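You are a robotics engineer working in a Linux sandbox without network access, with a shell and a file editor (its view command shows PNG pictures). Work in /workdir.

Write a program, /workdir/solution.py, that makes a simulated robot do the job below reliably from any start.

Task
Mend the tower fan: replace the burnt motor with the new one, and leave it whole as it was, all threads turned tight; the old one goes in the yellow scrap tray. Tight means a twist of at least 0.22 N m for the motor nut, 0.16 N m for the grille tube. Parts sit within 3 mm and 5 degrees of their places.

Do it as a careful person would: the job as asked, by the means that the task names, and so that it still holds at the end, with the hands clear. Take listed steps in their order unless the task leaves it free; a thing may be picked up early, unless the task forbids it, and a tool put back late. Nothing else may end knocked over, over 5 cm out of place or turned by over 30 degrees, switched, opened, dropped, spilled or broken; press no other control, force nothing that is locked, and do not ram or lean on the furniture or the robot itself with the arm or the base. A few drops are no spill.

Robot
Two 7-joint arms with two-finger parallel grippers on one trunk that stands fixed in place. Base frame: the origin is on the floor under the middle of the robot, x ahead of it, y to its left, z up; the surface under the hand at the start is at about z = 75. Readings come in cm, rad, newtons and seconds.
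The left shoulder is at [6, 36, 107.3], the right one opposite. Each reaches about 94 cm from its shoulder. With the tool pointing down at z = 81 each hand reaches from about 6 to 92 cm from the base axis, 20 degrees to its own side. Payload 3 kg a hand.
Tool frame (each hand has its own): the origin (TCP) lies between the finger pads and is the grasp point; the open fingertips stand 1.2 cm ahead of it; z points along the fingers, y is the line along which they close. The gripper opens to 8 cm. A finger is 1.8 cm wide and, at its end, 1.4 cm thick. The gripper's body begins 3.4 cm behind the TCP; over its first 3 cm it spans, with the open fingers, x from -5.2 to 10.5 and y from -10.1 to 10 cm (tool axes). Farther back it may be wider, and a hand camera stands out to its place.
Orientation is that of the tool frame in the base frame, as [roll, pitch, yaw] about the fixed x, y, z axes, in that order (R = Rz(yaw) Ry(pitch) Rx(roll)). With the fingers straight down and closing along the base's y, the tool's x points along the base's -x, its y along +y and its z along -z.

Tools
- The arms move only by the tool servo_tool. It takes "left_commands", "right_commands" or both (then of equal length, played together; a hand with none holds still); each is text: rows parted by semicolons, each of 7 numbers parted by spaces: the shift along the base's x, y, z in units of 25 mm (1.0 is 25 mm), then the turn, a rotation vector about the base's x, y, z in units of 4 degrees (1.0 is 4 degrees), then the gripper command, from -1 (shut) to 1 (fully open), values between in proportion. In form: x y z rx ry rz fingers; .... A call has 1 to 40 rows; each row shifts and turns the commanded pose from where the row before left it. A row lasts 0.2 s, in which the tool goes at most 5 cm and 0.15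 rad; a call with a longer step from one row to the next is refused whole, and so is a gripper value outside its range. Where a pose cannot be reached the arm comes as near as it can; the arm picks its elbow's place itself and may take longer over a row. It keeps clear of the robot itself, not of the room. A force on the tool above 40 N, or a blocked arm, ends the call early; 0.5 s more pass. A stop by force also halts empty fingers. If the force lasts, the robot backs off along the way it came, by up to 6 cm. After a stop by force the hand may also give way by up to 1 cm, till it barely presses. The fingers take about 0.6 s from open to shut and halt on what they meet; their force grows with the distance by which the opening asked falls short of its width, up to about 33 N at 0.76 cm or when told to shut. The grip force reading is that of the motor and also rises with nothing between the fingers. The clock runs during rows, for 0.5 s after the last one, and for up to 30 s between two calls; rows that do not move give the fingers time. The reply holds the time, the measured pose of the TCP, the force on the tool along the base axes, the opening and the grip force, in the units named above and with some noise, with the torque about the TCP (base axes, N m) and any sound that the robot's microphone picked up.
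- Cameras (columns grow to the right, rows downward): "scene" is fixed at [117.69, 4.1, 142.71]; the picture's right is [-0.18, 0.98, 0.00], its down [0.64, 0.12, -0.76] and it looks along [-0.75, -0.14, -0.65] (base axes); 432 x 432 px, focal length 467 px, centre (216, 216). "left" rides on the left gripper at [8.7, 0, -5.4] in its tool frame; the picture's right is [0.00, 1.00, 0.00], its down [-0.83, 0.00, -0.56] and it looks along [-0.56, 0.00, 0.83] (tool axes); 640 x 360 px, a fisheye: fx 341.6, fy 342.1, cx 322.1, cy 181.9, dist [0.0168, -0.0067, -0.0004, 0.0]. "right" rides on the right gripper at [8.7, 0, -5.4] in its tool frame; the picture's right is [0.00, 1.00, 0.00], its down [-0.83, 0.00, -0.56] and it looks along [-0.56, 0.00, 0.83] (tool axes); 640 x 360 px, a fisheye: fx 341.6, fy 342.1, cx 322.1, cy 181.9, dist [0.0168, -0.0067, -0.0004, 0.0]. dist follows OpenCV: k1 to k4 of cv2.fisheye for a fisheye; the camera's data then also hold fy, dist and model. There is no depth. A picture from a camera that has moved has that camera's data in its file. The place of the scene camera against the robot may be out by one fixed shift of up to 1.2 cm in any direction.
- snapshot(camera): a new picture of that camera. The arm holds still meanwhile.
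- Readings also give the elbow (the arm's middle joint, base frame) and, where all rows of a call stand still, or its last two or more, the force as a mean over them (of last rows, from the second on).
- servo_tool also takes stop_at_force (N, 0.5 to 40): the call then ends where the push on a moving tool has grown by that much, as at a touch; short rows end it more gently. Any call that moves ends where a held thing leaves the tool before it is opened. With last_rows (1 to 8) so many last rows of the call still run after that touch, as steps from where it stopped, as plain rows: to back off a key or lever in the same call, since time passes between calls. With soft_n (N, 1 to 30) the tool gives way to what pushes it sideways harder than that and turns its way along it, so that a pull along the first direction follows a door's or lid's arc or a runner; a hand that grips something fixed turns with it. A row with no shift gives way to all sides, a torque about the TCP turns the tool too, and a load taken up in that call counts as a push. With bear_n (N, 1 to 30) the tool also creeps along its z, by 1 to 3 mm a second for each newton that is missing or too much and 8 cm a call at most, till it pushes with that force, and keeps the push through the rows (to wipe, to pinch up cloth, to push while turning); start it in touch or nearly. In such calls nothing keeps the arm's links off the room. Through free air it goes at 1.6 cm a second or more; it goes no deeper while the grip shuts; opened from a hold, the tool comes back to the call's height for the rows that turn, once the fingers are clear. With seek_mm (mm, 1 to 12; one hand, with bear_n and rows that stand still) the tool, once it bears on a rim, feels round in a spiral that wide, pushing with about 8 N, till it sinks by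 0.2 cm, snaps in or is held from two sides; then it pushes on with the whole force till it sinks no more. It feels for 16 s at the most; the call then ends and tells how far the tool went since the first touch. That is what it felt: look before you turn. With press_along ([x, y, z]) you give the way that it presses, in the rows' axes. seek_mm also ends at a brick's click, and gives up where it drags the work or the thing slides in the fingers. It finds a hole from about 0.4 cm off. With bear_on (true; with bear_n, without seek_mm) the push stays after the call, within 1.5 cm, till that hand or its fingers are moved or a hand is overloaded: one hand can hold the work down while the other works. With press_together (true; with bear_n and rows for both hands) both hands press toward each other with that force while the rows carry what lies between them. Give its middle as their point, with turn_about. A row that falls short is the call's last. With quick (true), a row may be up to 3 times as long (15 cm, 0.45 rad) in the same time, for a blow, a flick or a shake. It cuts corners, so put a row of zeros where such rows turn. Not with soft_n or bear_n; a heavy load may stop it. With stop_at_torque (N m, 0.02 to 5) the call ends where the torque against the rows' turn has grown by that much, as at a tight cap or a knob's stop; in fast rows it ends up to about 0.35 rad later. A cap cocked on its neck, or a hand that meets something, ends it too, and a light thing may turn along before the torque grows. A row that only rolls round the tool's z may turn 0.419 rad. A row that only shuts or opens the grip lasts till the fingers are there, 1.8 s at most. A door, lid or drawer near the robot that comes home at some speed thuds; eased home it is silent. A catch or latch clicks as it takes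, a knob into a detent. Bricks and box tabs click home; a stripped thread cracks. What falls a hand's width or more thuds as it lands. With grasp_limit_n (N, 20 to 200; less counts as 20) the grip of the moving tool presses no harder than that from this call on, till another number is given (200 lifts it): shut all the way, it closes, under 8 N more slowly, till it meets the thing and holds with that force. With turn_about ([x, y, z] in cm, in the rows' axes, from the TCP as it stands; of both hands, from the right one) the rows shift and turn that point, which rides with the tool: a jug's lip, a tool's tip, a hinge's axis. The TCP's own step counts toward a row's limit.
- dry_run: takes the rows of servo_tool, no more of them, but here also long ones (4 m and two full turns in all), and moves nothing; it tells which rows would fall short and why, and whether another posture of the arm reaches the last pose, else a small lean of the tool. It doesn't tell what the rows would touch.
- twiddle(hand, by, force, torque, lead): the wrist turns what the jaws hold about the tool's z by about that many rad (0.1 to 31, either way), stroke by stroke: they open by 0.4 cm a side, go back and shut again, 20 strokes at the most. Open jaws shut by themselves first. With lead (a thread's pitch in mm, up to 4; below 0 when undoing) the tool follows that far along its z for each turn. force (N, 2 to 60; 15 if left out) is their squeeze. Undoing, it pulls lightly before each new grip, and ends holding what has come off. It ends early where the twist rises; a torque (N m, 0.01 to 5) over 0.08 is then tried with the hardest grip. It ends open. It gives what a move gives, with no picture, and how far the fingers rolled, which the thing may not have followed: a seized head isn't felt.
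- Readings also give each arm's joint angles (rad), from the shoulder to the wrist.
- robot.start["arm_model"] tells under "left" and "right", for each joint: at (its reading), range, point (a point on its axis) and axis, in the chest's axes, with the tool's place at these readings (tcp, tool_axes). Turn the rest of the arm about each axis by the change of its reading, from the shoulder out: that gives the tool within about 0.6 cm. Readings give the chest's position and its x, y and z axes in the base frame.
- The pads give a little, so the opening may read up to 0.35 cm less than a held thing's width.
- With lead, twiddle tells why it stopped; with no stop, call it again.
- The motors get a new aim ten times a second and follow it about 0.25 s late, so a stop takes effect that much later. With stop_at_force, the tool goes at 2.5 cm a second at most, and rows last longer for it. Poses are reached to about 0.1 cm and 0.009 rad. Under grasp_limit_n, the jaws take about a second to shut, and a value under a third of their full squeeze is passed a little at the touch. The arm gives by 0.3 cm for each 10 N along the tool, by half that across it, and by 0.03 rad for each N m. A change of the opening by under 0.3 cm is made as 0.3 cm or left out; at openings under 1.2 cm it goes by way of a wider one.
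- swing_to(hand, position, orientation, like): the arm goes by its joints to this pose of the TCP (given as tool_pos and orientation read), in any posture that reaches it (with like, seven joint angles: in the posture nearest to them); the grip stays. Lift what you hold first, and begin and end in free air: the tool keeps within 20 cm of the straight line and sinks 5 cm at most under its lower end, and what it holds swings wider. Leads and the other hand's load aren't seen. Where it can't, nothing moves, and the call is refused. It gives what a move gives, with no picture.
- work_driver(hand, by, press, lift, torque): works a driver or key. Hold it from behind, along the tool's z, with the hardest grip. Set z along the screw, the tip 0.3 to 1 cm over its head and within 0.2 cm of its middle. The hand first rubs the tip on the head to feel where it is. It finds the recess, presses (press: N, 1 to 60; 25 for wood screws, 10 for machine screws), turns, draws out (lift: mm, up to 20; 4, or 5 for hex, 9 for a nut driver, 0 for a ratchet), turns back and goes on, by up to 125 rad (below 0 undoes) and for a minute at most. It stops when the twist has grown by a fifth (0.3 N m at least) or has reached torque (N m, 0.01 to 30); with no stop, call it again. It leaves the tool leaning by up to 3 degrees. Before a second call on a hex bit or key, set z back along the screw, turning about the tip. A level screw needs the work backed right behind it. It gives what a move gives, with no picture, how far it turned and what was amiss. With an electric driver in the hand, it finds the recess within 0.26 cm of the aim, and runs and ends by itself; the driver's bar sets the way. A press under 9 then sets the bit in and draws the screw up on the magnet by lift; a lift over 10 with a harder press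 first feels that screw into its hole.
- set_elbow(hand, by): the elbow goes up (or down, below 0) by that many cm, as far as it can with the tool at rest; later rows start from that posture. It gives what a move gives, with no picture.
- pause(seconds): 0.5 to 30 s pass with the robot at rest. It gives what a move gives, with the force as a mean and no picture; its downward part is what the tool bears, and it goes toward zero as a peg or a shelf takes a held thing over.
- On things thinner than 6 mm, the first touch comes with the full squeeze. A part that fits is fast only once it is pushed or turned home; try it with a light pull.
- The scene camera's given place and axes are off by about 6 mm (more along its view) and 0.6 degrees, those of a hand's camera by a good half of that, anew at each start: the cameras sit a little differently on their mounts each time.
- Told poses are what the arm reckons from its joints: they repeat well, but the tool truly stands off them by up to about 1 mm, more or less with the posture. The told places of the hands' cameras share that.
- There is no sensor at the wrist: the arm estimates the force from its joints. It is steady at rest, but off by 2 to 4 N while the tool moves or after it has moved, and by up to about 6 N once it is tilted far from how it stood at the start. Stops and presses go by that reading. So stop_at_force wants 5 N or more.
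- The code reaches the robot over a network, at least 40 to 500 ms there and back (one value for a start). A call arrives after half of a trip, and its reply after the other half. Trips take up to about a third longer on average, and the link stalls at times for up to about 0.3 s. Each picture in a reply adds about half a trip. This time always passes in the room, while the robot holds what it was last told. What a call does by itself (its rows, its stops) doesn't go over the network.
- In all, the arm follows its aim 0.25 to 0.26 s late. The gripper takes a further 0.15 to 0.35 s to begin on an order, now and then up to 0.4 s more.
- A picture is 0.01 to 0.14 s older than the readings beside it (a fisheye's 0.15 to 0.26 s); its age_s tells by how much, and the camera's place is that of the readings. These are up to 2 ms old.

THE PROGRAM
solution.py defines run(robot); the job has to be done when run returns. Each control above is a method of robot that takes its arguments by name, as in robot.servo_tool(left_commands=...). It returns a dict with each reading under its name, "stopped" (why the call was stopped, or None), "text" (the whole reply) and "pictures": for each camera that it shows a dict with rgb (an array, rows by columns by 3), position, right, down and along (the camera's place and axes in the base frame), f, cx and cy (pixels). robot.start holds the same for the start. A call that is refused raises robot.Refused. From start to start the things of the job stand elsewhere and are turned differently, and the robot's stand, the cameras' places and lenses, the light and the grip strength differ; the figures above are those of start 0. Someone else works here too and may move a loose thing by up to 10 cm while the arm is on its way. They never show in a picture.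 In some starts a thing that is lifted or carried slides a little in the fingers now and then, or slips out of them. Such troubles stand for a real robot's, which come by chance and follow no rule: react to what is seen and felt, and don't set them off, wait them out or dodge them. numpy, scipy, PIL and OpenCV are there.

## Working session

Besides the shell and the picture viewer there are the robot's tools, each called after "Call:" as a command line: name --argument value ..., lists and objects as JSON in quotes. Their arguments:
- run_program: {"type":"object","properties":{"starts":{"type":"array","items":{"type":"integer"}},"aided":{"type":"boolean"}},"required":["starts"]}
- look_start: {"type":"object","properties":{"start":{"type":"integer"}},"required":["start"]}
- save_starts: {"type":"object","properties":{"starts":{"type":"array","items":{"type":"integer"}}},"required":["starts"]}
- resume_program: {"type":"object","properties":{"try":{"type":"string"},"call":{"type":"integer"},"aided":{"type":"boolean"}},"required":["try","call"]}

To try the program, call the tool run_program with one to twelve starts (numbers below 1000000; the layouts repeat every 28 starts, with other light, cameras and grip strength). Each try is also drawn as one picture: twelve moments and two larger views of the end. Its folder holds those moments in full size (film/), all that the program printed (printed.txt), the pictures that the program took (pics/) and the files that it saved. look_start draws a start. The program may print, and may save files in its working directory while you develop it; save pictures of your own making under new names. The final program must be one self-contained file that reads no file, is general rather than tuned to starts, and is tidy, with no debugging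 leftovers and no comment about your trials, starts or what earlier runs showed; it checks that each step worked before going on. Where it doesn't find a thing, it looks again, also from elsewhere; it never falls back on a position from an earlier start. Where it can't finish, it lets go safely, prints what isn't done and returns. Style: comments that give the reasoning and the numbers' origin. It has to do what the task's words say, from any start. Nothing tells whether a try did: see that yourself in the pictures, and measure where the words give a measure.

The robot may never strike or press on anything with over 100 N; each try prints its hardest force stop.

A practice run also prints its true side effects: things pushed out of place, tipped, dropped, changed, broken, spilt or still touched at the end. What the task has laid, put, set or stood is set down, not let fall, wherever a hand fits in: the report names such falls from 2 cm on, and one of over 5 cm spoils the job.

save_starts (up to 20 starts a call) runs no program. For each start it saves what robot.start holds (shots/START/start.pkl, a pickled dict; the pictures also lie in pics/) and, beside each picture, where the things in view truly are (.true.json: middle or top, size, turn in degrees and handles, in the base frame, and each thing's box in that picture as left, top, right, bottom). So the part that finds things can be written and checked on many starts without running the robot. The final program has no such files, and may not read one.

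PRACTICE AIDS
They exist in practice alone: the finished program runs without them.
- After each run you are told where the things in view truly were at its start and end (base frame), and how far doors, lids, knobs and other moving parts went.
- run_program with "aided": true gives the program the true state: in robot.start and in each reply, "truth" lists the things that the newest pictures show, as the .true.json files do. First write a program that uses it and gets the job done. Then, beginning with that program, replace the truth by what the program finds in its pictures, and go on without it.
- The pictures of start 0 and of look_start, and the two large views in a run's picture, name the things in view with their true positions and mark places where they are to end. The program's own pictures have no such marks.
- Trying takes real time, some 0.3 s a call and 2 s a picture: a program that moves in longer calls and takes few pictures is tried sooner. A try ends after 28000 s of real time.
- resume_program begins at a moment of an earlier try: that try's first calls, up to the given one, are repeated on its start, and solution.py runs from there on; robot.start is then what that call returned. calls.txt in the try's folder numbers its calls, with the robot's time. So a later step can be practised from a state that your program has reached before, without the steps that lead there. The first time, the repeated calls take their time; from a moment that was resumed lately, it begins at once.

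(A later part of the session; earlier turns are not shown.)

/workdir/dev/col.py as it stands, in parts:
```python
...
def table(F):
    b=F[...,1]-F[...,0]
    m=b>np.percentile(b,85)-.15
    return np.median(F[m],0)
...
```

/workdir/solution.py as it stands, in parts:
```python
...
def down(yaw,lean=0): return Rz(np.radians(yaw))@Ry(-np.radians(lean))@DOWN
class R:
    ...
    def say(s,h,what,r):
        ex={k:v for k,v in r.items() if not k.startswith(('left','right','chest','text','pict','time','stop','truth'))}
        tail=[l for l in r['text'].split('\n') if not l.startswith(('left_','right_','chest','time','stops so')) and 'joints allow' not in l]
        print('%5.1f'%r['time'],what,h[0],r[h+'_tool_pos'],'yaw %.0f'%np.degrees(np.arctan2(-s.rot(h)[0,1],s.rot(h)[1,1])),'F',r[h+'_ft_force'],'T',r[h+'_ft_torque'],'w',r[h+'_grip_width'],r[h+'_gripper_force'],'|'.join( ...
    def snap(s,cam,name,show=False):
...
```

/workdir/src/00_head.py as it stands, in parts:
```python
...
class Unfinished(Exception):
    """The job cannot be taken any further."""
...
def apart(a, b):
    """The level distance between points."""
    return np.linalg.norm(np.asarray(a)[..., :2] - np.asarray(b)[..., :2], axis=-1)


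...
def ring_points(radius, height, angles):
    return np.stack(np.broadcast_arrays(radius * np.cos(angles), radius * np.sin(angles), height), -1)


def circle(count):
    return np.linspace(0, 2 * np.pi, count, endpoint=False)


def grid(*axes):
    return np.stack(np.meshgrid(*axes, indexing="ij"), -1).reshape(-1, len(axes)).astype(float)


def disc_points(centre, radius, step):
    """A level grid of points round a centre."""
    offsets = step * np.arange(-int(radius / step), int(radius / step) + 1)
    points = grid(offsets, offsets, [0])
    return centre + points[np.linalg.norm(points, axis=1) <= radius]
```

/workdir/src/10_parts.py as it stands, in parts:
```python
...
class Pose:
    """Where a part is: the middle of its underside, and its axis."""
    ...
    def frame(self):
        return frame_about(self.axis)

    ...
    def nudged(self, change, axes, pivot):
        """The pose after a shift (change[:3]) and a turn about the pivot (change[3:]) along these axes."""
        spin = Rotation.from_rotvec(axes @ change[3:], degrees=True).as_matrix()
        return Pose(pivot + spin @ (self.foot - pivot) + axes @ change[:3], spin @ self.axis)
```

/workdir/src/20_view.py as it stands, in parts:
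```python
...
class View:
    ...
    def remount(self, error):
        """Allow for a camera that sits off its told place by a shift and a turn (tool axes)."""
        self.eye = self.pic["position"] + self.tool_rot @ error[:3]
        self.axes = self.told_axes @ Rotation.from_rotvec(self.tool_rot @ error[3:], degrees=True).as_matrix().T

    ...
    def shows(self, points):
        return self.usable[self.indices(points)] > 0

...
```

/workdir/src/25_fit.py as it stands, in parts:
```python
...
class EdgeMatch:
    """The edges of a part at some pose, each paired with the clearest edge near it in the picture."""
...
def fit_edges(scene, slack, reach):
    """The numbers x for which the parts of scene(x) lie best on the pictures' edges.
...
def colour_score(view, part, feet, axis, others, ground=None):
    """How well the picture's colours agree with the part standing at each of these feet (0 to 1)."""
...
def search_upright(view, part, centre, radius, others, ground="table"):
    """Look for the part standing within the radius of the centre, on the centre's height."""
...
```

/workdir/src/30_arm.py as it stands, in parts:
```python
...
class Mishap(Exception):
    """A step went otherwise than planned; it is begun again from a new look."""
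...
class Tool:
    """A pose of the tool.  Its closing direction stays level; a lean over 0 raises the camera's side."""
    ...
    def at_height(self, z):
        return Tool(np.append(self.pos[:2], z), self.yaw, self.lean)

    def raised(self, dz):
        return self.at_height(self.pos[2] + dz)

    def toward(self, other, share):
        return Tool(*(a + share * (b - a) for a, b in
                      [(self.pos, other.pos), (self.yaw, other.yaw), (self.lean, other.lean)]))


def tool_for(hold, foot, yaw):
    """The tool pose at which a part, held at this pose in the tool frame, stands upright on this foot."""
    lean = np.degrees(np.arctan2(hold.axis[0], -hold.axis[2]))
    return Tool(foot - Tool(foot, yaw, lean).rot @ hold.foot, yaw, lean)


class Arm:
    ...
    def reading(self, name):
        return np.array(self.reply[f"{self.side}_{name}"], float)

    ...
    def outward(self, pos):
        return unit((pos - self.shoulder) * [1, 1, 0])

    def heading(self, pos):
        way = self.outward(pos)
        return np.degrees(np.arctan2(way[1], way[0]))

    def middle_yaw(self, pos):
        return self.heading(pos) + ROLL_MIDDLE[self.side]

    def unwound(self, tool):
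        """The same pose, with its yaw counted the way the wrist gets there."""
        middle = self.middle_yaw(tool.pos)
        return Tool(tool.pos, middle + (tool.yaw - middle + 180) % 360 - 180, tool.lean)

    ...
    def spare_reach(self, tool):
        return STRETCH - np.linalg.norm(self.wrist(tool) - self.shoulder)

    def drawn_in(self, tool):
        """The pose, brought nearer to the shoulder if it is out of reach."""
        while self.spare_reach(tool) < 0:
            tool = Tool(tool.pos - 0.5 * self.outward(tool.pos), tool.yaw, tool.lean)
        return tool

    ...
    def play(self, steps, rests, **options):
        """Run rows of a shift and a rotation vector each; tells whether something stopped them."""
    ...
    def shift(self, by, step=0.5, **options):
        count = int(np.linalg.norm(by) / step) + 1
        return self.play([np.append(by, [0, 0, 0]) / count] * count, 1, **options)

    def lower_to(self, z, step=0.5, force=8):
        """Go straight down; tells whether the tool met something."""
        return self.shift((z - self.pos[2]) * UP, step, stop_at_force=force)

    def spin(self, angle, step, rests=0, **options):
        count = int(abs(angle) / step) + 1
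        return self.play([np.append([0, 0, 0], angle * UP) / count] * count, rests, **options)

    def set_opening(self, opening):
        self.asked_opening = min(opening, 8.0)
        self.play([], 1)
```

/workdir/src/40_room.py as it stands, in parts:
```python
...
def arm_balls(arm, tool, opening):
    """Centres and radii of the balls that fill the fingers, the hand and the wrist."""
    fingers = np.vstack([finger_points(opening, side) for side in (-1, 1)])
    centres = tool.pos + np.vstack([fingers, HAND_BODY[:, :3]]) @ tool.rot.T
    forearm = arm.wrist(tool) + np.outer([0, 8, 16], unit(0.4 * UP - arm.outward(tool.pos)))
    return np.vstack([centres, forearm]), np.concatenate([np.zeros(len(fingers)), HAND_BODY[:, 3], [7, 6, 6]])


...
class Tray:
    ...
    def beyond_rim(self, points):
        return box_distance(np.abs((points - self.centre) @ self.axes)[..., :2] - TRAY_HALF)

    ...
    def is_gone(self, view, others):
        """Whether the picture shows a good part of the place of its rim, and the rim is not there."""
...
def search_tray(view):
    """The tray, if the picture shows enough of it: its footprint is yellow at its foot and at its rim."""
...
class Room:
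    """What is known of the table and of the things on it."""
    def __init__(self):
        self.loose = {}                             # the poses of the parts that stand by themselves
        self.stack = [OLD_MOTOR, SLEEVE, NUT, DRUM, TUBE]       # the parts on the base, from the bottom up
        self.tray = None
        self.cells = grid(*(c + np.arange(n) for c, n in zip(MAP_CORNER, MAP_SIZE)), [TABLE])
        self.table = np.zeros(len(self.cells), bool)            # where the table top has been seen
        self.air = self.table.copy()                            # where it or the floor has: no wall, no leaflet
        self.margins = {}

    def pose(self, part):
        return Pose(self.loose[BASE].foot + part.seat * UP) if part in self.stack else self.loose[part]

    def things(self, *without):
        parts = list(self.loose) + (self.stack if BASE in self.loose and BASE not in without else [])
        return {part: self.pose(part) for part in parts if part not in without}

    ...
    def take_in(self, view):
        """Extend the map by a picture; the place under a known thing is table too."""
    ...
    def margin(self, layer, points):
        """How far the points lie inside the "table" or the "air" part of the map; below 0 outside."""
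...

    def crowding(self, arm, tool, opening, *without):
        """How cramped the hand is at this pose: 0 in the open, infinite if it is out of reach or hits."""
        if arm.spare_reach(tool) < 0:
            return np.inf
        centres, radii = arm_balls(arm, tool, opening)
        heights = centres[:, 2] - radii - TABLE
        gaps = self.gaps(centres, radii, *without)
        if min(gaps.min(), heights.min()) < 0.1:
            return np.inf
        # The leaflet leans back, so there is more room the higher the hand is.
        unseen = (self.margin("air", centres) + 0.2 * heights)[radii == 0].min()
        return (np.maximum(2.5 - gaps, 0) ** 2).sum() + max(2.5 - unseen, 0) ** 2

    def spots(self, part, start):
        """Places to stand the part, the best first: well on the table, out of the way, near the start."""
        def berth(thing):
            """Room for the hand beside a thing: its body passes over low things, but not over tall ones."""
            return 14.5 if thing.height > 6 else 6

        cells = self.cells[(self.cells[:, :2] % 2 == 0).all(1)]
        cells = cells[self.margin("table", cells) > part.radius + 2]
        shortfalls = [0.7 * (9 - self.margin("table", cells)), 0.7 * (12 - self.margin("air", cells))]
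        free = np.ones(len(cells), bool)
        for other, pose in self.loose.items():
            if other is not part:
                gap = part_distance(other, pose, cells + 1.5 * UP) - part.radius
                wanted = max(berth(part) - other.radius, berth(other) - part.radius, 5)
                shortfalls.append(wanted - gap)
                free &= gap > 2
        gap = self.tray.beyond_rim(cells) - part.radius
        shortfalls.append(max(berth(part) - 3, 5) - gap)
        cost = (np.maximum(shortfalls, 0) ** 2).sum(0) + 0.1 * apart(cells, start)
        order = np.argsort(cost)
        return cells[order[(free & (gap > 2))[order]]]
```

View /workdir/v/a.png

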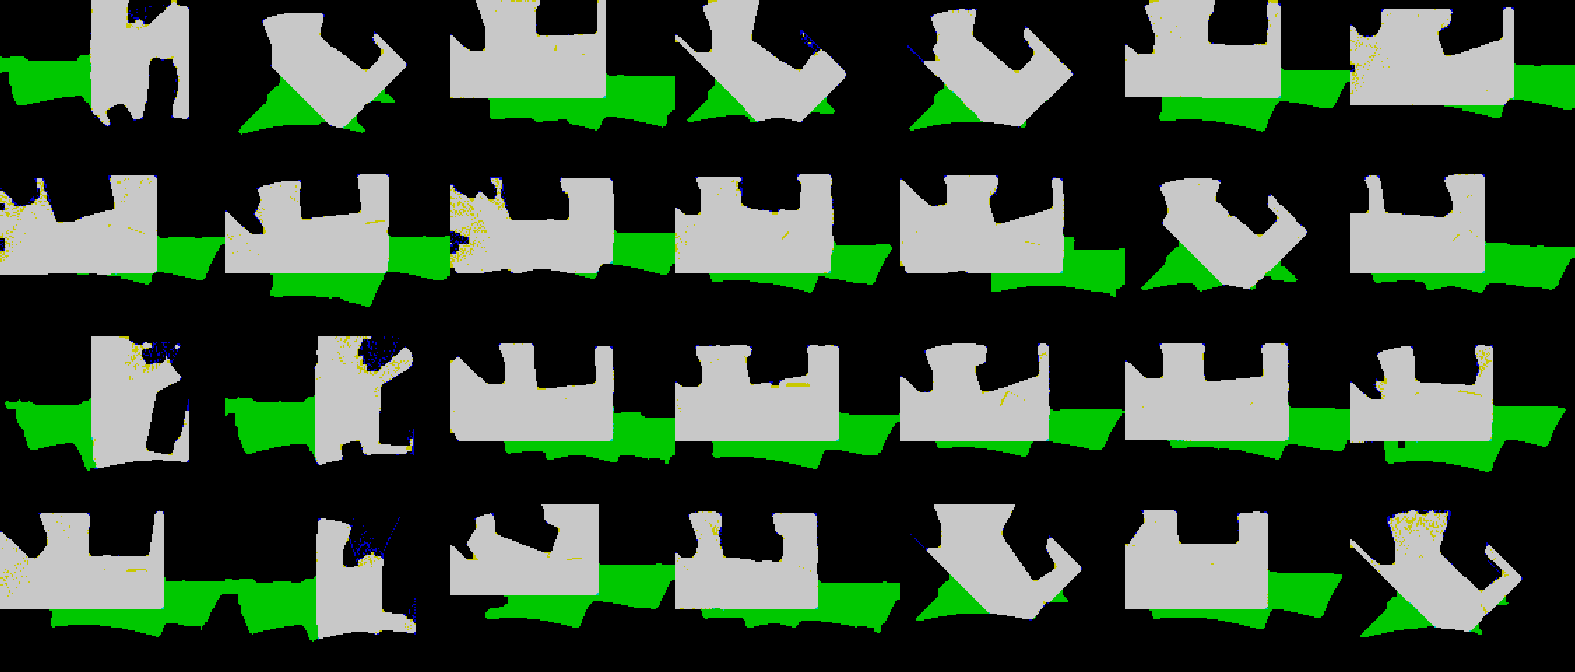

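```bash
cd /workdir; cat > src/50_job.py <<'E'
# ---------------------------------------------------------------- looking

IN_FAN = (0.04, 0.04, 0.5, 0, 0, 0)         # slack of a part on the fan's axis
IN_HAND = (0.3, 0.03, 0.6, 0, 6, 0)         # and of one between the pads, in tool axes
CLEAR = 1.6                                 # what is carried keeps this far from other things
LOOKOUT = TABLE + 31                        # the height for looking around: over the leaflet, which is 26.5 high


class Bench:
    """The two arms, of which one at a time is out over the table, and what they have seen."""

    def __init__(self, robot):
        self.robot, self.room = robot, Room()
        self.arms = [Arm(robot, side) for side in ("left", "right")]
        self.arm = None                             # the arm that is out
        self.held = self.hold = None                # the part in its fingers, and its pose in the tool frame

    def nearer_arm(self, point):
        return min(self.arms, key=lambda arm: apart(arm.shoulder, point))

    def use(self, arm):
        """Draw the other arm back toward its shoulder, out of this one's way."""
        if arm is not self.arm:
            self.arm = next(other for other in self.arms if other is not arm)
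            self.withdraw()
            self.arm = arm

    def withdraw(self):
        rest = self.arm.shoulder * [1, 0.83, 1] + [36, 0, 7]
        self.travel(Tool(rest, self.arm.heading(rest)))

    def held_pose(self, tool):
        return Pose(tool.pos + tool.rot @ self.hold.foot, tool.rot @ self.hold.axis)

    def way_is_clear(self, start, end):
        """Whether the hand and what it holds pass all things, and the leaflet, on the straight way."""
        count = int(max(apart(start.pos, end.pos) / 1.5, abs(start.yaw - end.yaw) / 8, abs(start.lean - end.lean) / 8))
        inside = []
        for share in np.linspace(0, 1, count + 2):
            tool = start.toward(end, share)
            centres, radii = arm_balls(self.arm, tool, self.arm.opening)
            if self.held:
                rings = [ring_points(r * self.held.radius, z * self.held.height, circle(14))
                         for r, z in [(0, 0), (0.5, 0), (1, 0), (1, 0.33), (1, 0.67), (1, 1)]]
                centres = np.vstack([centres, self.held_pose(tool).place(np.vstack(rings))])
                radii = np.append(radii, np.zeros(len(centres) - len(radii)))
            if min(self.room.gaps(centres, radii).min(), centres[:, 2].min() - TABLE) < CLEAR - 0.2:
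                return False
            inside.append(self.room.elbow_room(centres[radii == 0]))
        return min(inside) > min(inside[0], inside[-1], 0) - 1.5

    def cruise_height(self, goal):
        """The lowest height at which the way to the goal is clear."""
        here, goal = self.arm.tool, self.arm.unwound(goal)
        height = max(here.pos[2], goal.pos[2])
        while height < LOOKOUT and not self.way_is_clear(here.at_height(height), goal.at_height(height)):
            height += 1
        return height

    def travel(self, goal):
        """Up, across and down to the goal."""
        arm, height = self.arm, self.cruise_height(goal)
        corners = [arm.drawn_in(end.at_height(max(min(height, LOOKOUT + 1), end.pos[2]))) for end in (arm.tool, goal)]
        arm.go(*[corner for corner, end in zip(corners, (arm.tool, goal)) if corner.pos[2] > end.pos[2] + 0.2], goal,
               step=2.5 if self.held else 4)

    def hiding(self, *without):
        """The things that may hide a part from the camera."""
        things = self.room.things(*without)
        if self.held and self.held not in without:
            things[self.held] = self.held_pose(self.arm.tool)
        return things

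    def look(self):
        """A new picture; what it shows of the table and of things that were moved is taken in."""
        view, room = self.arm.view(self.robot.snapshot(camera=self.arm.side)), self.room
        if room.tray is None or room.tray.is_gone(view, self.hiding()):
            room.tray = search_tray(view) or room.tray
        for part, pose in list(room.loose.items()):
            if (room.place_of(part) == "table" and pose.tilt < 10 and view.shows(pose.at(part.height / 2))
                    and colour_score(view, room.shape(part), pose.foot[None], UP, self.hiding(part), "table")[0] < 0.2):
                self.pick_out(view, part, pose.foot, 12)
        room.take_in(view)
        return view

    def pick_out(self, view, part, around, radius):
        """Search a picture for a part that stands on the table; tells whether it is there."""
        others = self.hiding(part)
        seen = search_upright(view, self.room.shape(part), np.append(around[:2], TABLE), radius, others)
        if not seen or seen.score < 0.45 or any(apart(seen.pose.foot, pose.foot) < 0.7 * other.radius
                                                for other, pose in others.items() if pose.foot[2] < TABLE + 1):
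            return False
        self.room.put(part, seen.pose)
        return True

    def sight_in_fan(self, view, part):
        """The part on the fan's axis, at its seat or somewhat over it; None if it is not there."""
        room = self.room
        seat = room.loose[BASE].foot + part.seat * UP
        return best_sighting(measure(view, part, Pose(seat + lift * UP), self.hiding(part), IN_FAN, miss=0.25)
                             for lift in (0, 0.5, 1.0, 1.5))

    def sight(self, view, part):
        """Measure the part near where it is thought to be; its pose, or None if it is not there."""
        room = self.room
        if part in room.stack:
            seen = self.sight(view, BASE) and self.sight_in_fan(view, part)
            return seen and seen.pose
        ground = "yellow" if room.place_of(part) == "tray" else "table"
        seen = search_upright(view, room.shape(part), room.loose[part].foot, 1.5, self.hiding(part), ground)
        if seen:
            room.loose[part] = seen.pose
        return seen and seen.pose

    def lookouts(self, around):
        """Pictures of this place from several sides, and then of the table round it."""
        ring = around + ring_points(22, 0, circle(6))
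        for point in [around, *ring[self.room.margin("table", ring) > 5]]:
            for back, roll in [(10, 0), (4, 90), (4, -90)][:3 if point is around else 1]:
                pos = np.append(point[:2], LOOKOUT) - back * self.arm.outward(point)
                self.travel(self.arm.drawn_in(Tool(pos, self.arm.heading(point) + roll)))
                yield self.look()

    def find(self, part, around):
        """Search for a part that is not where it was thought to be."""
        room = self.room
        for view in self.lookouts(around):
            if part is not BASE and BASE in room.loose and not self.sight(view, BASE):
                self.pick_out(view, BASE, room.loose[BASE].foot, 15)
            if room.fits_on_top(part) and self.sight_in_fan(view, part):
                return room.put(part)
            if self.pick_out(view, part, around, 45):
                return None
            seen = room.tray and search_upright(view, part, room.tray.centre + TRAY_FLOOR * UP, 7,
                                                self.hiding(part), "yellow")
            if seen:
                return room.put(part, seen.pose)
        raise Unfinished(f"the {part.name} is nowhere to be seen")

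    def confirm(self, part):
        """Look at the part from here and give its pose; if it is not there, find it and begin again."""
        view, room = self.look(), self.room
        pose = self.sight(view, part)
        if pose is None:
            missing = BASE if part in room.stack and not self.sight(view, BASE) else part
            self.find(missing, room.pose(missing).foot)
            raise Mishap(f"the {missing.name} was not where it was expected")
        return pose

    def find_tray(self, around):
        for view in self.lookouts(around):
            tray = search_tray(view)
            if tray:
                self.room.tray = tray
                return
        raise Unfinished("the scrap tray is nowhere to be seen")

    def calibrate(self, part):
        """Find how the camera sits on the hand, from pictures of one part taken from four sides."""
        arm, room = self.arm, self.room
        shape, views, feet = room.shape(part), [], []
        for roll, height in [(135, 15), (45, 7), (-45, 15), (-135, 7)]:
            foot = room.loose[part].foot
            self.travel(arm.drawn_in(Tool(foot + (shape.height + height) * UP, arm.middle_yaw(foot) + roll)))
            views.append(self.look())
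            if not self.pick_out(views[-1], part, room.loose[part].foot, 4):
                self.find(part, foot)
                raise Mishap(f"the {part.name} was not where it was expected")
            feet.append(room.loose[part].foot)
        # A shifted camera sees the part off its place by that shift, which turns with the hand.
        terms = np.vstack([np.hstack([np.eye(2), -view.tool_rot[:2, :2]]) for view in views])
        x, y, *shift = np.linalg.lstsq(terms, np.ravel([foot[:2] for foot in feet]), rcond=None)[0]
        error, foot, others = np.append(shift, np.zeros(4)), np.array([x, y, TABLE]), room.things(part)

        def scene(change):
            pose, items = Pose(foot + [*change[6:8], 0]), []
            for view in views:
                view.remount(error + change[:6])
                items.append((view, shape, pose, others))
                if part is BASE and TUBE in room.stack:
                    items.append((view, TUBE, Pose(pose.foot + [*change[8:], TUBE.seat]), {**others, BASE: pose}))
            return items

        # The slack is the error that the robot's description gives for a camera's place and axes.
        change = fit_edges(scene, [0.3] * 3 + [0.3] * 3 + [0.5, 0.5, 0.05, 0.05], 9)
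        if min(EdgeMatch(*item, 2).support for item in scene(change) if item[1] is shape) < 0.6:
            raise Mishap(f"the pictures of the {part.name} do not agree")
        arm.mount_error, arm.calibrated = error + change[:6], True
        room.loose[part] = Pose(foot + [*change[6:8], 0])

    def sight_held(self, view):
        """The held part's pose in the tool frame, or None if the picture does not show it."""
        part, tool = self.held, view.tool_pos
        expected = Pose(tool + view.tool_rot @ self.hold.foot, view.tool_rot @ self.hold.axis)

        def fit(slide, tilt):
            guess = Pose(expected.foot - slide * UP, expected.axis).nudged(np.array([0, 0, 0, 0, tilt, 0]), view.tool_rot, tool)
            return measure(view, part, guess, {}, IN_HAND, view.tool_rot, tool, miss=0.3)

        seen = fit(0, 0)
        if seen.score < 0.6:
            slides = np.arange(-0.5, part.height - part.grip + 1.3, 0.5)
            seen = best_sighting([seen] + [fit(slide, tilt) for slide in slides for tilt in (-12, 0, 12)])
        return seen and Pose((seen.pose.foot - tool) @ view.tool_rot, seen.pose.axis @ view.tool_rot)


# ---------------------------------------------------------------- the job

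LEANS = (0, -12, -22, 30, 40)               # a lean lengthens the reach; beyond -22 the camera nears the table
PLAY = 1.8                                  # the fingers open this much wider than the part
ATTEMPTS = 8
# Pressed down with 15 N the base holds about 0.5 N m before it slips on the table.  That is twice
# what the threads need, and less than what harms them.
TIGHT = 0.36


def nominal_hold(part, lean):
    """An upright part's pose in the tool frame.  A leaning hand grips higher, as its corners dip."""
    sin, cos = np.sin(np.radians(lean)), np.cos(np.radians(lean))
    axis = np.array([sin, 0, -cos])
    return Pose(-(part.grip + abs(sin) * (part.radius if part is TUBE else 0.9)) * axis, axis)


class Job(Bench):
    def __init__(self, robot):
        super().__init__(robot)
        self.fitter = None                          # the arm that works on the fan
        self.turns_in = {NUT: NUT.turns, TUBE: TUBE.turns}      # how far each thread is thought to be in
        self.tight = {NUT, TUBE}

    def attempt(self, step, *args):
        """Do a step, and begin it again after a mishap."""
        mishap = None
        for _ in range(ATTEMPTS):
            try:
                if mishap:
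                    self.recover()
                return step(*args)
            except Mishap as error:
                mishap = error
                print("again:", mishap)
        raise Unfinished(str(mishap))

    def survey(self):
        """Find the fan, the new motor and the tray, and calibrate the camera of the arm nearer the fan."""
        room = self.room
        middle = np.append(np.mean([arm.pos[:2] for arm in self.arms], axis=0), TABLE) + [12, 0, 0]
        for view in [arm.view(self.robot.start) for arm in self.arms]:
            room.tray = room.tray or search_tray(view)
            for part in (BASE, NEW_MOTOR):
                if part not in room.loose:
                    self.pick_out(view, part, middle, 50)
            room.take_in(view)
        self.use(self.nearer_arm(room.loose[BASE].foot if BASE in room.loose else middle))
        if BASE not in room.loose:
            self.attempt(self.find, BASE, middle)
        self.attempt(self.calibrate, BASE)
        self.fitter = self.arm
        if NEW_MOTOR not in room.loose:
            self.attempt(self.find, NEW_MOTOR, middle)
        if room.tray is None:
            self.attempt(self.find_tray, middle)

    # ---- choosing poses

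    def best_tool(self, arm, part, hold, *feet):
        """The least cramped yaw for holding the part at all of these feet: its cost and the first pose."""
        best = np.inf, None
        for roll in range(-135, 136, 15):
            tools = [tool_for(hold, foot, arm.middle_yaw(feet[0]) + roll) for foot in feet]
            cost = abs(roll + ROLL_MIDDLE[arm.side]) / 150
            for tool in tools:
                cost += self.room.crowding(arm, tool, part.width + PLAY) + max(1.5 - arm.spare_reach(tool), 0)
            best = min(best, (cost, tools[0]), key=lambda choice: choice[0])
        return best

    def landing(self, arm, part, hold, place):
        """The best pose for putting the part, held so, in the "fan", in the "tray" or on the "table"."""
        room = self.room
        if place == "fan":
            level = arm is self.fitter and abs(hold.axis[0]) < 0.1
            options = [(0, room.loose[BASE].foot + part.seat * UP)] if level else []
        elif place == "tray":
            options = [(0.2 * np.linalg.norm(local), room.tray.place(local))
                       for local in grid(np.linspace(-3.5, 3.5, 5), [-1.5, 0, 1.5], [TRAY_FLOOR])]
        else:
            # The arm that takes it on must reach it with the fingers straight down.
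            taker = self.nearer_arm(room.tray.centre) if part is OLD_MOTOR else self.fitter
            start = self.held_pose(arm.tool).foot if self.held else room.pose(part).foot
            options = [(cost, spot) for cost, spot in room.spots(part, start)
                       if all(40 < apart(spot, a.shoulder) < 75 for a in (arm, taker))][:8]
        choices = [(extra, *self.best_tool(arm, part, hold, foot)) for extra, foot in options]
        return min([(extra + cost, tool) for extra, cost, tool in choices] + [(np.inf, None)], key=lambda c: c[0])

    def plan(self, part, place):
        """Arm, gripping pose and hold for taking the part there, or for taking it to a nearer spot first."""
        foot, choices = self.room.pose(part).foot, []
        for arm in [self.fitter] if part in self.room.stack else self.arms:
            for lean in LEANS:
                hold = nominal_hold(part, lean)
                cost, tool = self.best_tool(arm, part, hold, foot)
                cost += abs(lean) / 12 + 2 * (arm is not self.arm)
                if cost < min([c[0] for c in choices] + [np.inf]):
                    onward = 0 if place == "table" else self.landing(arm, part, hold, place)[0]
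                    detour = 8 if part in self.room.stack else 1000
                    choices += [(cost + onward, arm, tool, hold, place), (cost + detour, arm, tool, hold, "table")]
        if not choices:
            raise Unfinished(f"no hand gets at the {part.name}")
        return min(choices, key=lambda choice: choice[0])[1:]

    def hover(self, part, tool):
        """The pose over the gripping pose from which the fingers clear the part."""
        top = self.room.top() if part in self.room.stack else self.room.pose(part).foot[2] + part.height
        return self.arm.drawn_in(tool.at_height(top + 1.5 + CLEAR))

    # ---- gripping and letting go

    def straddle(self, part, tool, hold):
        """Go over the part, measure it and put the open fingers round it; gives its pose."""
        arm = self.arm
        arm.set_opening(part.width + PLAY)
        self.travel(self.hover(part, tool))
        pose = self.confirm(part)
        planned, tool = tool, tool_for(hold, pose.foot, tool.yaw)
        if apart(planned.pos, tool.pos) > 1:
            raise Mishap(f"the {part.name} has been moved")
        arm.go(self.hover(part, tool))
        if arm.shift(tool.pos - arm.pos, stop_at_force=8) and arm.pos[2] > tool.pos[2] + 0.3:
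            raise Mishap(f"the hand met something on its way down to the {part.name}")
        return pose

    def close_on(self, part):
        self.arm.set_opening(0)
        if abs(self.arm.opening - part.width) > 0.3:
            raise Mishap(f"the fingers closed to {self.arm.opening:.1f} cm, not on the {part.name}")

    def take(self, part, tool, hold):
        """Grip the part, unscrew it if it is screwed in, and lift it a little."""
        arm, room = self.arm, self.room
        pose = self.straddle(part, tool, hold)
        if self.turns_in.get(part):
            self.unscrew(part)
        else:
            self.close_on(part)
            # The pads centre the part between them; along them it stays where it was seen.
            hold = Pose((pose.foot - arm.pos) @ arm.rot * [1, 0, 1], pose.axis @ arm.rot * [1, 0, 1])
        from_fan = part in room.stack
        room.remove(part)
        self.held, self.hold = part, hold
        if arm.shift(CLEAR * UP, 0.3, stop_at_force=15):
            raise Mishap(f"the {part.name} is stuck")
        view = self.look()
        if from_fan and self.base_is_lifted(view):
            self.turns_in[part] = 0.5 if part.pitch else 0
            raise Mishap(f"the base came up with the {part.name}")
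        self.check_hold(view)

    def base_is_lifted(self, view):
        foot, shape = self.room.loose[BASE].foot, self.room.shape(BASE)
        seen = best_sighting(measure(view, shape, Pose(foot + lift * UP), self.hiding(BASE), (0.3, 0.3, 0.3, 0, 0, 0))
                             for lift in (0, CLEAR))
        return seen is not None and seen.pose.foot[2] > TABLE + CLEAR / 2

    def check_hold(self, view):
        """Make sure that the held part has not slid or turned in the fingers."""
        part, was = self.held, self.hold
        now = self.sight_held(view) if abs(self.arm.opening - part.width) < 0.5 else None
        if now is None:
            raise Mishap(f"the {part.name} is not seen in the fingers")
        slide = np.linalg.norm(now.at(part.grip) - was.at(part.grip))
        if slide > 0.3 or np.degrees(np.arccos(min(now.axis @ was.axis, 1))) > 3:
            self.hold = now
            raise Mishap(f"the {part.name} slid in the fingers")

    def carry(self, tool):
        """Take the held part to this pose, with a look at it after a long climb."""
        arm, height = self.arm, self.cruise_height(tool)
        if height > arm.pos[2] + 3:
            arm.go(arm.drawn_in(arm.tool.at_height(height)), step=1.5)
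            self.check_hold(self.look())
        self.travel(tool)

    def let_go(self, pose=None):
        """Open the fingers and rise from the part, which stands at this pose or else is in the fan."""
        part, self.held = self.held, None
        self.room.put(part, pose)
        self.arm.set_opening(part.width + PLAY)
        self.arm.go(self.hover(part, self.arm.tool), step=1.5)

    def set_down(self, place):
        """Stand the held part in the "tray" or on the "table"."""
        arm, room, part = self.arm, self.room, self.held
        tool = self.landing(arm, part, self.hold, place)[1]
        if tool is None:
            raise Mishap(f"there is no room for the {part.name} in the {place}")
        self.carry(tool.raised(CLEAR + (TRAY_HEIGHT - TRAY_FLOOR) * (place == "tray")))
        tray, view = room.tray, self.look()
        self.check_hold(view)
        if place == "tray" and tray.is_gone(view, self.hiding()):
            if room.tray is tray:
                self.find_tray(tray.centre)
            return self.set_down(place)
        arm.lower_to(tool.pos[2] + 0.7)
        met = arm.lower_to(tool.pos[2] - 0.7, 0.12, 5)
        pose = self.held_pose(arm.tool)
        if met and arm.pos[2] > tool.pos[2] + 0.6:
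            room.bar(pose.foot)
            raise Mishap(f"something is under the {part.name}")
        return self.let_go(Pose(np.append(pose.foot[:2], TABLE + TRAY_FLOOR * (place == "tray"))))

    def insert(self):
        """Put the held part in its place on the fan."""
        arm, room, part = self.arm, self.room, self.held
        tool = self.landing(arm, part, self.hold, "fan")[1]
        if tool is None:
            raise Mishap(f"the hand has no room to put the {part.name} in")
        top = room.top()
        self.carry(tool.raised(top + CLEAR - TABLE - part.seat))
        view = self.look()
        self.check_hold(view)
        base = self.sight(view, BASE)
        if base is None or apart(base.foot, self.held_pose(tool).foot) > 1.5:
            raise Mishap("the base is not where it was expected")

        def way_to(height):
            return np.append(base.foot[:2], height) - arm.pos - arm.rot @ self.hold.foot

        seat = TABLE + part.seat
        arm.shift(way_to(top + 0.5), 0.4)
        arm.shift(way_to(top + 0.2), 0.2)
        if top > seat + 3:
            arm.shift(way_to(seat + 2.5), stop_at_force=6)
        arm.shift(way_to(seat - 0.3), 0.15, stop_at_force=6)
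        # A threaded part stops where its thread begins.
        allowed = 0.2 + part.pitch * (part.turns + 0.5)
        for options in ({"bear_n": 7}, {"bear_n": 9, "seek_mm": 3}):
            if -way_to(seat)[2] > allowed:
                arm.play([], 8, **options)
        if -way_to(seat)[2] > allowed:
            arm.shift((top + CLEAR - self.held_pose(arm.tool).foot[2]) * UP)
            raise Mishap(f"the {part.name} does not go in")
        if part.pitch:
            self.turns_in[part] = 0.5
            self.screw_in(part)
        self.let_go()

    def recover(self):
        """After a mishap: put down what is still held, and free the hand."""
        arm, room, part = self.arm, self.room, self.held
        if part is None:
            arm.set_opening(max(arm.asked_opening, arm.opening + PLAY))
            if arm.pos[2] < LOOKOUT - 8:
                arm.go(arm.drawn_in(arm.tool.raised(7)), step=1.5)
            return
        foot = self.held_pose(arm.tool).foot
        over_fan = apart(foot, room.loose[BASE].foot) < 1.5
        if arm.opening < part.width - 0.6:
            # It has left the fingers.  The next look tells where it really is.
            self.let_go(None if over_fan else Pose(np.append(foot[:2], TABLE)))
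            self.find(part, foot)
        elif over_fan and foot[2] < room.top() + 0.5:
            arm.lower_to(arm.pos[2] - (foot[2] - TABLE - part.seat) - 0.3, 0.25, 6)
            self.let_go()
        else:
            self.set_down("table")

    # ---- threads

    def sweep(self, part):
        """The widest range of yaws through which the open hand turns freely about the fan's axis."""
        arm = self.arm
        yaws = arm.middle_yaw(arm.pos) + np.arange(-120, 141, 10)
        balls = (arm_balls(arm, Tool(arm.pos, yaw), part.width + PLAY) for yaw in yaws)
        free = np.array([self.room.gaps(*b, BASE).min() > 0.7 for b in balls] + [False])
        runs = [(start, start + np.argmin(free[start:]) - 1) for start in np.flatnonzero(free)]
        first, last = max(runs + [(0, 0)], key=lambda run: run[1] - run[0])
        if last - first < 6:
            raise Unfinished(f"the hand has no room to turn the {part.name}")
        return yaws[first], yaws[last]

    def regrip(self, part, yaw):
        """Open, turn the wrist to this yaw and close again, at the height that the part has reached."""
        arm = self.arm
        arm.set_opening(part.width + PLAY)
        lowest = TABLE + part.seat + part.grip
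        arm.spin(yaw - arm.tool.yaw, 22)
        rise = np.clip(arm.pos[2] + 0.05, lowest, lowest + part.pitch * part.turns) - arm.pos[2]
        if abs(rise) > 0.1:
            arm.shift(rise * UP)
        self.close_on(part)

    def unscrew(self, part):
        """Turn the part off its thread, with half a turn to spare; it ends in the closed fingers."""
        arm = self.arm
        first, last = self.sweep(part)
        self.tight.discard(part)
        total = 360 * (self.turns_in[part] + 0.5)
        count = int(np.ceil(total / (last - first)))
        for stroke in range(count):
            self.regrip(part, last - total / count)
            if stroke == 0:
                # Press before the first turn, or the base would turn instead.
                arm.play([], 6, bear_n=18)
            if arm.spin(last - arm.tool.yaw, 12, bear_n=18 if stroke == 0 else 8):
                raise Mishap(f"the hand was stopped in unscrewing the {part.name}")
        self.turns_in[part] = 0

    def twist(self):
        """The torque against a clockwise turn."""
        return self.arm.reading("ft_torque")[2]

    def proves_tight(self):
        """Turn on in small steps; tight is a twist that stays high, since single readings scatter by 0.1 N m."""
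        twists = []
        while len(twists) < 6:
            self.arm.spin(-3, 2, 4, bear_n=15)
            twists.append(self.twist())
            if len(twists) >= 3 and np.mean(twists[-3:]) > TIGHT:
                return True
            if len(twists) >= 2 and np.mean(twists[-2:]) < 0.6 * TIGHT:
                break
        return False

    def screw_in(self, part):
        """Turn the gripped part down its thread until it is tight."""
        arm = self.arm
        first, last = self.sweep(part)
        left = 360 * (part.turns + 2.5)
        arm.play([], 4, bear_n=8)
        while left > 0:
            start = arm.tool.yaw
            if start < first + 20:
                self.regrip(part, last)
                arm.play([], 3, bear_n=13)
                start = arm.tool.yaw
            stopped = arm.spin(first - start, 9, 3, bear_n=13, stop_at_torque=0.28)
            if (stopped or self.twist() > 0.8 * TIGHT) and self.proves_tight():
                self.turns_in[part] = part.turns
                self.tight.add(part)
                return
            left -= max(start - arm.tool.yaw, 10)
        raise Mishap(f"the {part.name} does not get tight")

    # ---- whole steps

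    def hop(self, part, place):
        arm, tool, hold, place = self.plan(part, place)
        self.use(arm)
        if not arm.calibrated:
            self.calibrate(part)
            tool = tool_for(hold, self.room.pose(part).foot, tool.yaw)
        self.take(part, tool, hold)
        if place == "fan":
            self.insert()
        else:
            self.set_down(place)

    def bring(self, part, place):
        """Bring the part to the "table", the "tray" or the "fan", and see that it is there."""
        room = self.room
        for _ in range(3):
            if room.place_of(part) != place:
                self.hop(part, place)
        if room.place_of(part) != place:
            raise Mishap(f"the {part.name} did not get to the {place}")
        if apart(self.arm.pos, room.pose(part).foot) > 4:
            self.travel(self.hover(part, self.plan(part, "table")[1]))
        pose = self.confirm(part)
        if place == "fan" and part.pitch and part not in self.tight:
            _, tool, hold, _ = self.plan(part, "table")
            self.straddle(part, tool, hold)
            self.close_on(part)
            self.held, self.hold = part, hold
            room.remove(part)
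            self.screw_in(part)
            self.let_go()
            pose = self.confirm(part)
        if place == "fan" and pose.foot[2] > TABLE + part.seat + 0.25:
            self.hop(part, "table")
            raise Mishap(f"the {part.name} did not sit home")

    def working_spot(self):
        """The nearest place for the fan at which the hand can lift the tube off and turn beside the leaflet."""
        room, arm, foot = self.room, self.fitter, self.room.loose[BASE].foot
        highest = (room.top(TUBE) + CLEAR + TUBE.grip - TABLE) * UP

        def suits(spot, spare, margin):
            return arm.spare_reach(Tool(spot + highest, 0)) > spare and room.margin("air", spot) > margin

        if suits(foot, 0.4, 7.5):
            return None
        for spot in sorted(disc_points(foot, 18, 1), key=lambda spot: apart(spot, foot)):
            way = np.linspace(foot, spot, 8)[1:] + 1.5 * UP
            if (suits(spot, 2, 9) and room.margin("table", spot) > BASE.radius + 2
                    and room.gaps(way, BASE.radius, BASE).min() > 0.7):
                return spot
        raise Unfinished("the fan cannot be brought within reach")

    def carry_fan(self, spot):
        """Carry the whole fan by its tube to this spot, just over the table and without turning it."""
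        arm, room = self.arm, self.room
        feet = [foot + TUBE.seat * UP for foot in (room.loose[BASE].foot, spot)]
        choices = []
        for lean in (0, -12, -22):
            hold = nominal_hold(TUBE, lean)
            cost, tool = self.best_tool(arm, TUBE, hold, *feet)
            choices.append((cost + abs(lean) / 4, tool, hold))
        cost, tool, hold = min(choices, key=lambda choice: choice[0])
        if tool is None:
            raise Unfinished("the fan is out of reach")
        self.straddle(TUBE, tool, hold)
        self.close_on(TUBE)
        tool, way = arm.tool, spot - room.loose[BASE].foot
        arm.shift(0.7 * UP, 0.15)
        arm.shift(way, 0.4, stop_at_force=12)
        arm.lower_to(tool.pos[2] - 0.1, 0.12, 10)
        room.loose[BASE] = Pose(room.loose[BASE].foot + (arm.pos - tool.pos) * [1, 1, 0])
        arm.set_opening(TUBE.width + PLAY)
        arm.go(self.hover(TUBE, arm.tool), step=1.5)
        if apart(self.confirm(TUBE).foot, spot) > 1.2:
            raise Mishap("the fan did not come along")

    def steps(self):
        """The steps of the job, each with what it does."""
        yield "finding the fan, the new motor and the tray", self.survey
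        home, spot = self.room.loose[BASE].foot, self.working_spot()
        if spot is not None:
            yield "bringing the fan within reach", lambda: self.attempt(self.carry_fan, spot)
        moves = ([(part, "table") for part in (TUBE, DRUM, NUT, SLEEVE)] + [(OLD_MOTOR, "tray")]
                 + [(part, "fan") for part in (NEW_MOTOR, SLEEVE, NUT, DRUM, TUBE)])
        for part, place in moves:
            yield f"bringing the {part.name} to the {place}", lambda: self.attempt(self.bring, part, place)
        if spot is not None:
            yield "putting the fan back in its place", lambda: self.attempt(self.carry_fan, home)


def run(robot):
    job, doing = Job(robot), "starting"
    try:
        for doing, step in job.steps():
            print(doing)
            step()
        print("The fan is mended.")
    except (Unfinished, robot.Refused) as error:
        print(f"Not done: {doing}, and all that follows it ({error}).")
    try:
        if job.held or job.arm.asked_opening == 0:
            job.attempt(job.recover)
        job.attempt(job.withdraw)
    except (Unfinished, robot.Refused) as error:
        print(f"The hand could not be drawn back ({error}).")
E
python3 - <<'E'
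s=open('/workdir/src/40_room.py').read()
s=s.replace('''    def things(self, *without):''','''    def place_of(self, part):
        if part in self.stack:
            return "fan"
        return "tray" if self.tray and self.tray.beyond_rim(self.loose[part].foot) < 0 else "table"

    def remove(self, part):
        self.loose.pop(part, None)
        self.stack = [other for other in self.stack if other is not part]

    def put(self, part, pose=None):
        """Note that the part is at this pose, or else on top of the fan."""
        self.remove(part)
        if pose is None:
            self.stack.append(part)
        else:
            self.loose[part] = pose

    def fits_on_top(self, part):
        """Whether the part is the one that belongs on top of what is on the base now."""
        below = len([other for other in self.stack if other is not part])
        return BASE in self.loose and (part,) * 2 in [(OLD_MOTOR,) * 2, (NEW_MOTOR,) * 2][:2 * (below == 0)] + [
            (p, p) for p in (SLEEVE, NUT, DRUM, TUBE)[below - 1:below]]

    def top(self, *without):
        """The height of the fan's highest point."""
        return TABLE + max([BASE.height] + [p.seat + p.height for p in self.stack if p not in without])

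    def bar(self, spot):
        """Note that something unknown is at this spot."""
        self.barred.append(spot)

    def things(self, *without):''')
s=s.replace('''        below = len([other for other in self.stack if other is not part])
        return BASE in self.loose and (part,) * 2 in [(OLD_MOTOR,) * 2, (NEW_MOTOR,) * 2][:2 * (below == 0)] + [
            (p, p) for p in (SLEEVE, NUT, DRUM, TUBE)[below - 1:below]]
''','''        order = {OLD_MOTOR: 0, NEW_MOTOR: 0, SLEEVE: 1, NUT: 2, DRUM: 3, TUBE: 4}
        return BASE in self.loose and order.get(part) == sum(other is not part for other in self.stack)
''')
s=s.replace("        self.margins = {}\n\n    def pose","        self.margins, self.barred = {}, []\n\n    def pose")
s=s.replace('''    def crowding(self, arm, tool, opening, *without):''','''    def elbow_room(self, points):
        """How far the points keep from the leaflet and the walls.  The leaflet leans back, so height helps."""
        return (self.margin("air", points) + 0.2 * (points[:, 2] - TABLE)).min()

    def crowding(self, arm, tool, opening):''')
s=s.replace('''        heights = centres[:, 2] - radii - TABLE
        gaps = self.gaps(centres, radii, *without)
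        if min(gaps.min(), heights.min()) < 0.1:
            return np.inf
        # The leaflet leans back, so there is more room the higher the hand is.
        unseen = (self.margin("air", centres) + 0.2 * heights)[radii == 0].min()
        return (np.maximum(2.5 - gaps, 0) ** 2).sum() + max(2.5 - unseen, 0) ** 2
''','''        gaps = self.gaps(centres, radii)
        if min(gaps.min(), (centres[:, 2] - radii).min() - TABLE) < 0.1:
            return np.inf
        return (np.maximum(2.5 - np.append(gaps, self.elbow_room(centres[radii == 0])), 0) ** 2).sum()
''')
s=s.replace('''        cost = (np.maximum(shortfalls, 0) ** 2).sum(0) + 0.1 * apart(cells, start)
        order = np.argsort(cost)
        return cells[order[(free & (gap > 2))[order]]]
''','''        free &= gap > 2
        for spot in self.barred:
            free &= apart(cells, spot) > part.radius + 6
        costs = (np.maximum(shortfalls, 0) ** 2).sum(0) + 0.1 * apart(cells, start)
        return sorted(zip(costs[free], cells[free]), key=lambda option: option[0])
''').replace('"""Places to stand the part, the best first:','"""Costs and places to stand the part, the best first:')
open('/workdir/src/40_room.py','w').write(s)
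E
cat > dev/wrap.py <<'E'


# ================= development logging (not part of the final program)
import pickle as _pk, time as _tm, traceback as _tb
np.set_printoptions(precision=2, suppress=True, linewidth=220)
_N={'tower fan base':(BASE,2),'new motor':(NEW_MOTOR,2.4),'burnt motor':(OLD_MOTOR,2.4),'motor sleeve':(SLEEVE,.78),'motor nut':(NUT,1.6),'blower drum':(DRUM,5.15),'grille tube':(TUBE,6.6)}
class _Spy:
    def __init__(s,r): s.r=r; s.start=r.start; s.Refused=r.Refused; s.truth={}; s.n=0; s.pics=0; s.note(r.start)
    def note(s,r):
        s.now={t['name']:t for t in r.get('truth') or []}; s.truth.update(s.now)
    def servo_tool(s,**k):
        r=s.r.servo_tool(**k); s.n+=1; h='left' if 'left_commands' in k else 'right'
        rows=np.array([[float(v) for v in x.split()] for x in k[h+'_commands'].split(';')])
        R=Rotation.from_euler('xyz',r[h+'_orientation']).as_matrix()
        tail=[l[:110] for l in r['text'].split('\n') if not l.startswith(('left_','right_','chest','time','stops so')) and 'joints allow' not in l]
        print('   #%d %.0fs %s n%d d%s t%.0f -> %s y%.1f l%.1f F%s T%s w%.2f'%(s.n,r['time'],h[0],len(rows),rows[:,:3].sum(0)*2.5,rows[:,5].sum()*4,np.array(r[h+'_tool_pos']),np.degrees(np.arctan2(-R[0,1],R[1,1])),np.degrees(np.arcsin(R[2,0])),np.array(r[h+'_ft_force']),np.array(r[h+'_ft_torque']),r[h+'_grip_width']),*['%s=%s'%(a,b) for a,b in k.items() if 'comm' not in a],'|'.join(tail))
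        return r
    def snapshot(s,**k):
        r=s.r.snapshot(**k); s.n+=1; s.pics+=1; s.note(r); s.last=r; return r
    def __getattr__(s,n): return getattr(s.r,n)
def _err(spy,part,pose):
    for n,t in spy.now.items():
        if n in _N and _N[n][0].name==part.name: return 'err%s tilt%s yaw%s'%(pose.at(_N[n][1])-t['centre'],t.get('tilt'),t['yaw'])
    return ''
_look=Bench.look
def _l(self):
    before={p:q.foot for p,q in self.room.loose.items()}; tray=self.room.tray
    v=_look(self); spy=self.robot
    d=dict(pic={**v.pic,'rgb':cv2.imencode('.png',v.pic['rgb'])[1]},opening=self.arm.opening,white=self.arm.white,err=self.arm.mount_error,truth=list(spy.now.values()),held=self.held and (self.held.name,self.hold.foot,self.hold.axis),stack=[p.name for p in self.room.stack],loose={p.name:(q.foot,q.axis) for p,q in self.room.loose.items()})
    _pk.dump(d,open('v%03d.pkl'%spy.n,'wb')); print('   #%d look'%spy.n,*['NOTICED %s %s->%s'%(p.name,before[p],q.foot) for p,q in self.room.loose.items() if p in before and apart(before[p],q.foot)>1.5],'TRAY %s'%self.room.tray.centre if self.room.tray is not tray else ''); return v
Bench.look=_l
_bs=best_sighting; _lastS=[None]
def best_sighting(ss):
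    ss=[s for s in ss if s]; _lastS[0]=max(ss,key=lambda s:s.score,default=None); return _bs(ss)
_ms=measure; _lastM=[None]
def measure(*a,**k): _lastM[0]=_ms(*a,**k); return _lastM[0]
def _q(s): return 'e%.2f c%.2f'%(s.edges,s.colours) if s else 'nothing'
_sight=Bench.sight
def _s(self,view,part):
    p=_sight(self,view,part); print('      sight',part.name,p and p.foot,_q(_lastS[0]),_err(self.robot,part,p) if p else 'FAILED'); return p
Bench.sight=_s
_sh=Bench.sight_held
def _h(self,view):
    _lastS[0]=None; p=_sh(self,view); w=lambda h:Pose(view.tool_pos+view.tool_rot@h.foot,view.tool_rot@h.axis); g=self.held.grip
    print('      held',self.held.name,'change %s %.1fdeg'%(p.at(g)-self.hold.at(g),np.degrees(p.axis[0]-self.hold.axis[0])) if p else 'FAILED',_q(_lastS[0] or _lastM[0]),'fit',_err(self.robot,self.held,w(p)) if p else '','nominal',_err(self.robot,self.held,w(self.hold))); return p
Bench.sight_held=_h
_cal=Bench.calibrate
def _c(self,part):
    _cal(self,part); print('      calibrated',self.arm.side,self.arm.mount_error,_err(self.robot,part,self.room.loose[part]))
Bench.calibrate=_c
_run=run
def run(robot):
    t0=_tm.time(); spy=_Spy(robot)
    try: _run(spy)
    except Exception: print(_tb.format_exc())
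    print('REAL %.0f s, cpu %.0f s, calls %d, pics %d'%(_tm.time()-t0,_tm.process_time(),spy.n,spy.pics))
E
cat > build.sh <<'E'
#!/bin/bash
# build.sh [dev]
cd /workdir; cat src/*.py > solution.py; [ "$1" = dev ] && cat dev/wrap.py >> solution.py; python3 -m py_compile solution.py; python3 -m pyflakes solution.py 2>/dev/null; rm -rf __pycache__; wc -l solution.py
E
chmod +x build.sh; ./build.sh dev
```

```text
1519 solution.py
```

Call:
run_program --starts '[2]' --aided true

```text
start 2: the program ran to its end; ended at 4 s after 2 calls; force stops 0; side effects: none; picture: runs/022_start2/film.png
truly, at the start (base frame, cm): tower fan base middle [73.9, 12.1, 77.0], turned -81.0 degrees; new motor middle [64.0, 0.3, 77.4], turned 99.0 degrees; blower drum middle [73.9, 12.1, 86.5], turned -81.0 degrees; grille tube middle [73.9, 12.1, 84.2], turned -81.0 degrees; top cap middle [73.9, 12.1, 91.5], turned -81.0 degrees; yellow scrap tray top [80.3, -10.0, 75.4], turned -64.0 degrees
truly, at the end (base frame, cm): tower fan base middle [73.9, 12.1, 77.0], turned -81.0 degrees; new motor middle [64.0, 0.3, 77.4], turned 99.0 degrees; blower drum middle [73.9, 12.1, 86.5], turned -81.0 degrees; grille tube middle [73.9, 12.1, 84.2], turned -81.0 degrees; top cap middle [73.9, 12.1, 91.5], turned -81.0 degrees; yellow scrap tray top [80.3, -10.0, 75.4], turned -64.0 degrees
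finding the fan, the new motor and the tray
Not done: finding the fan, the new motor and the tray, and all that follows it (1.0025 is not a number from -1 to 1).
The hand could not be drawn back (1.0025 is not a number from -1 to 1).
REAL 3 s, cpu 4 s, calls 0, pics 0
```

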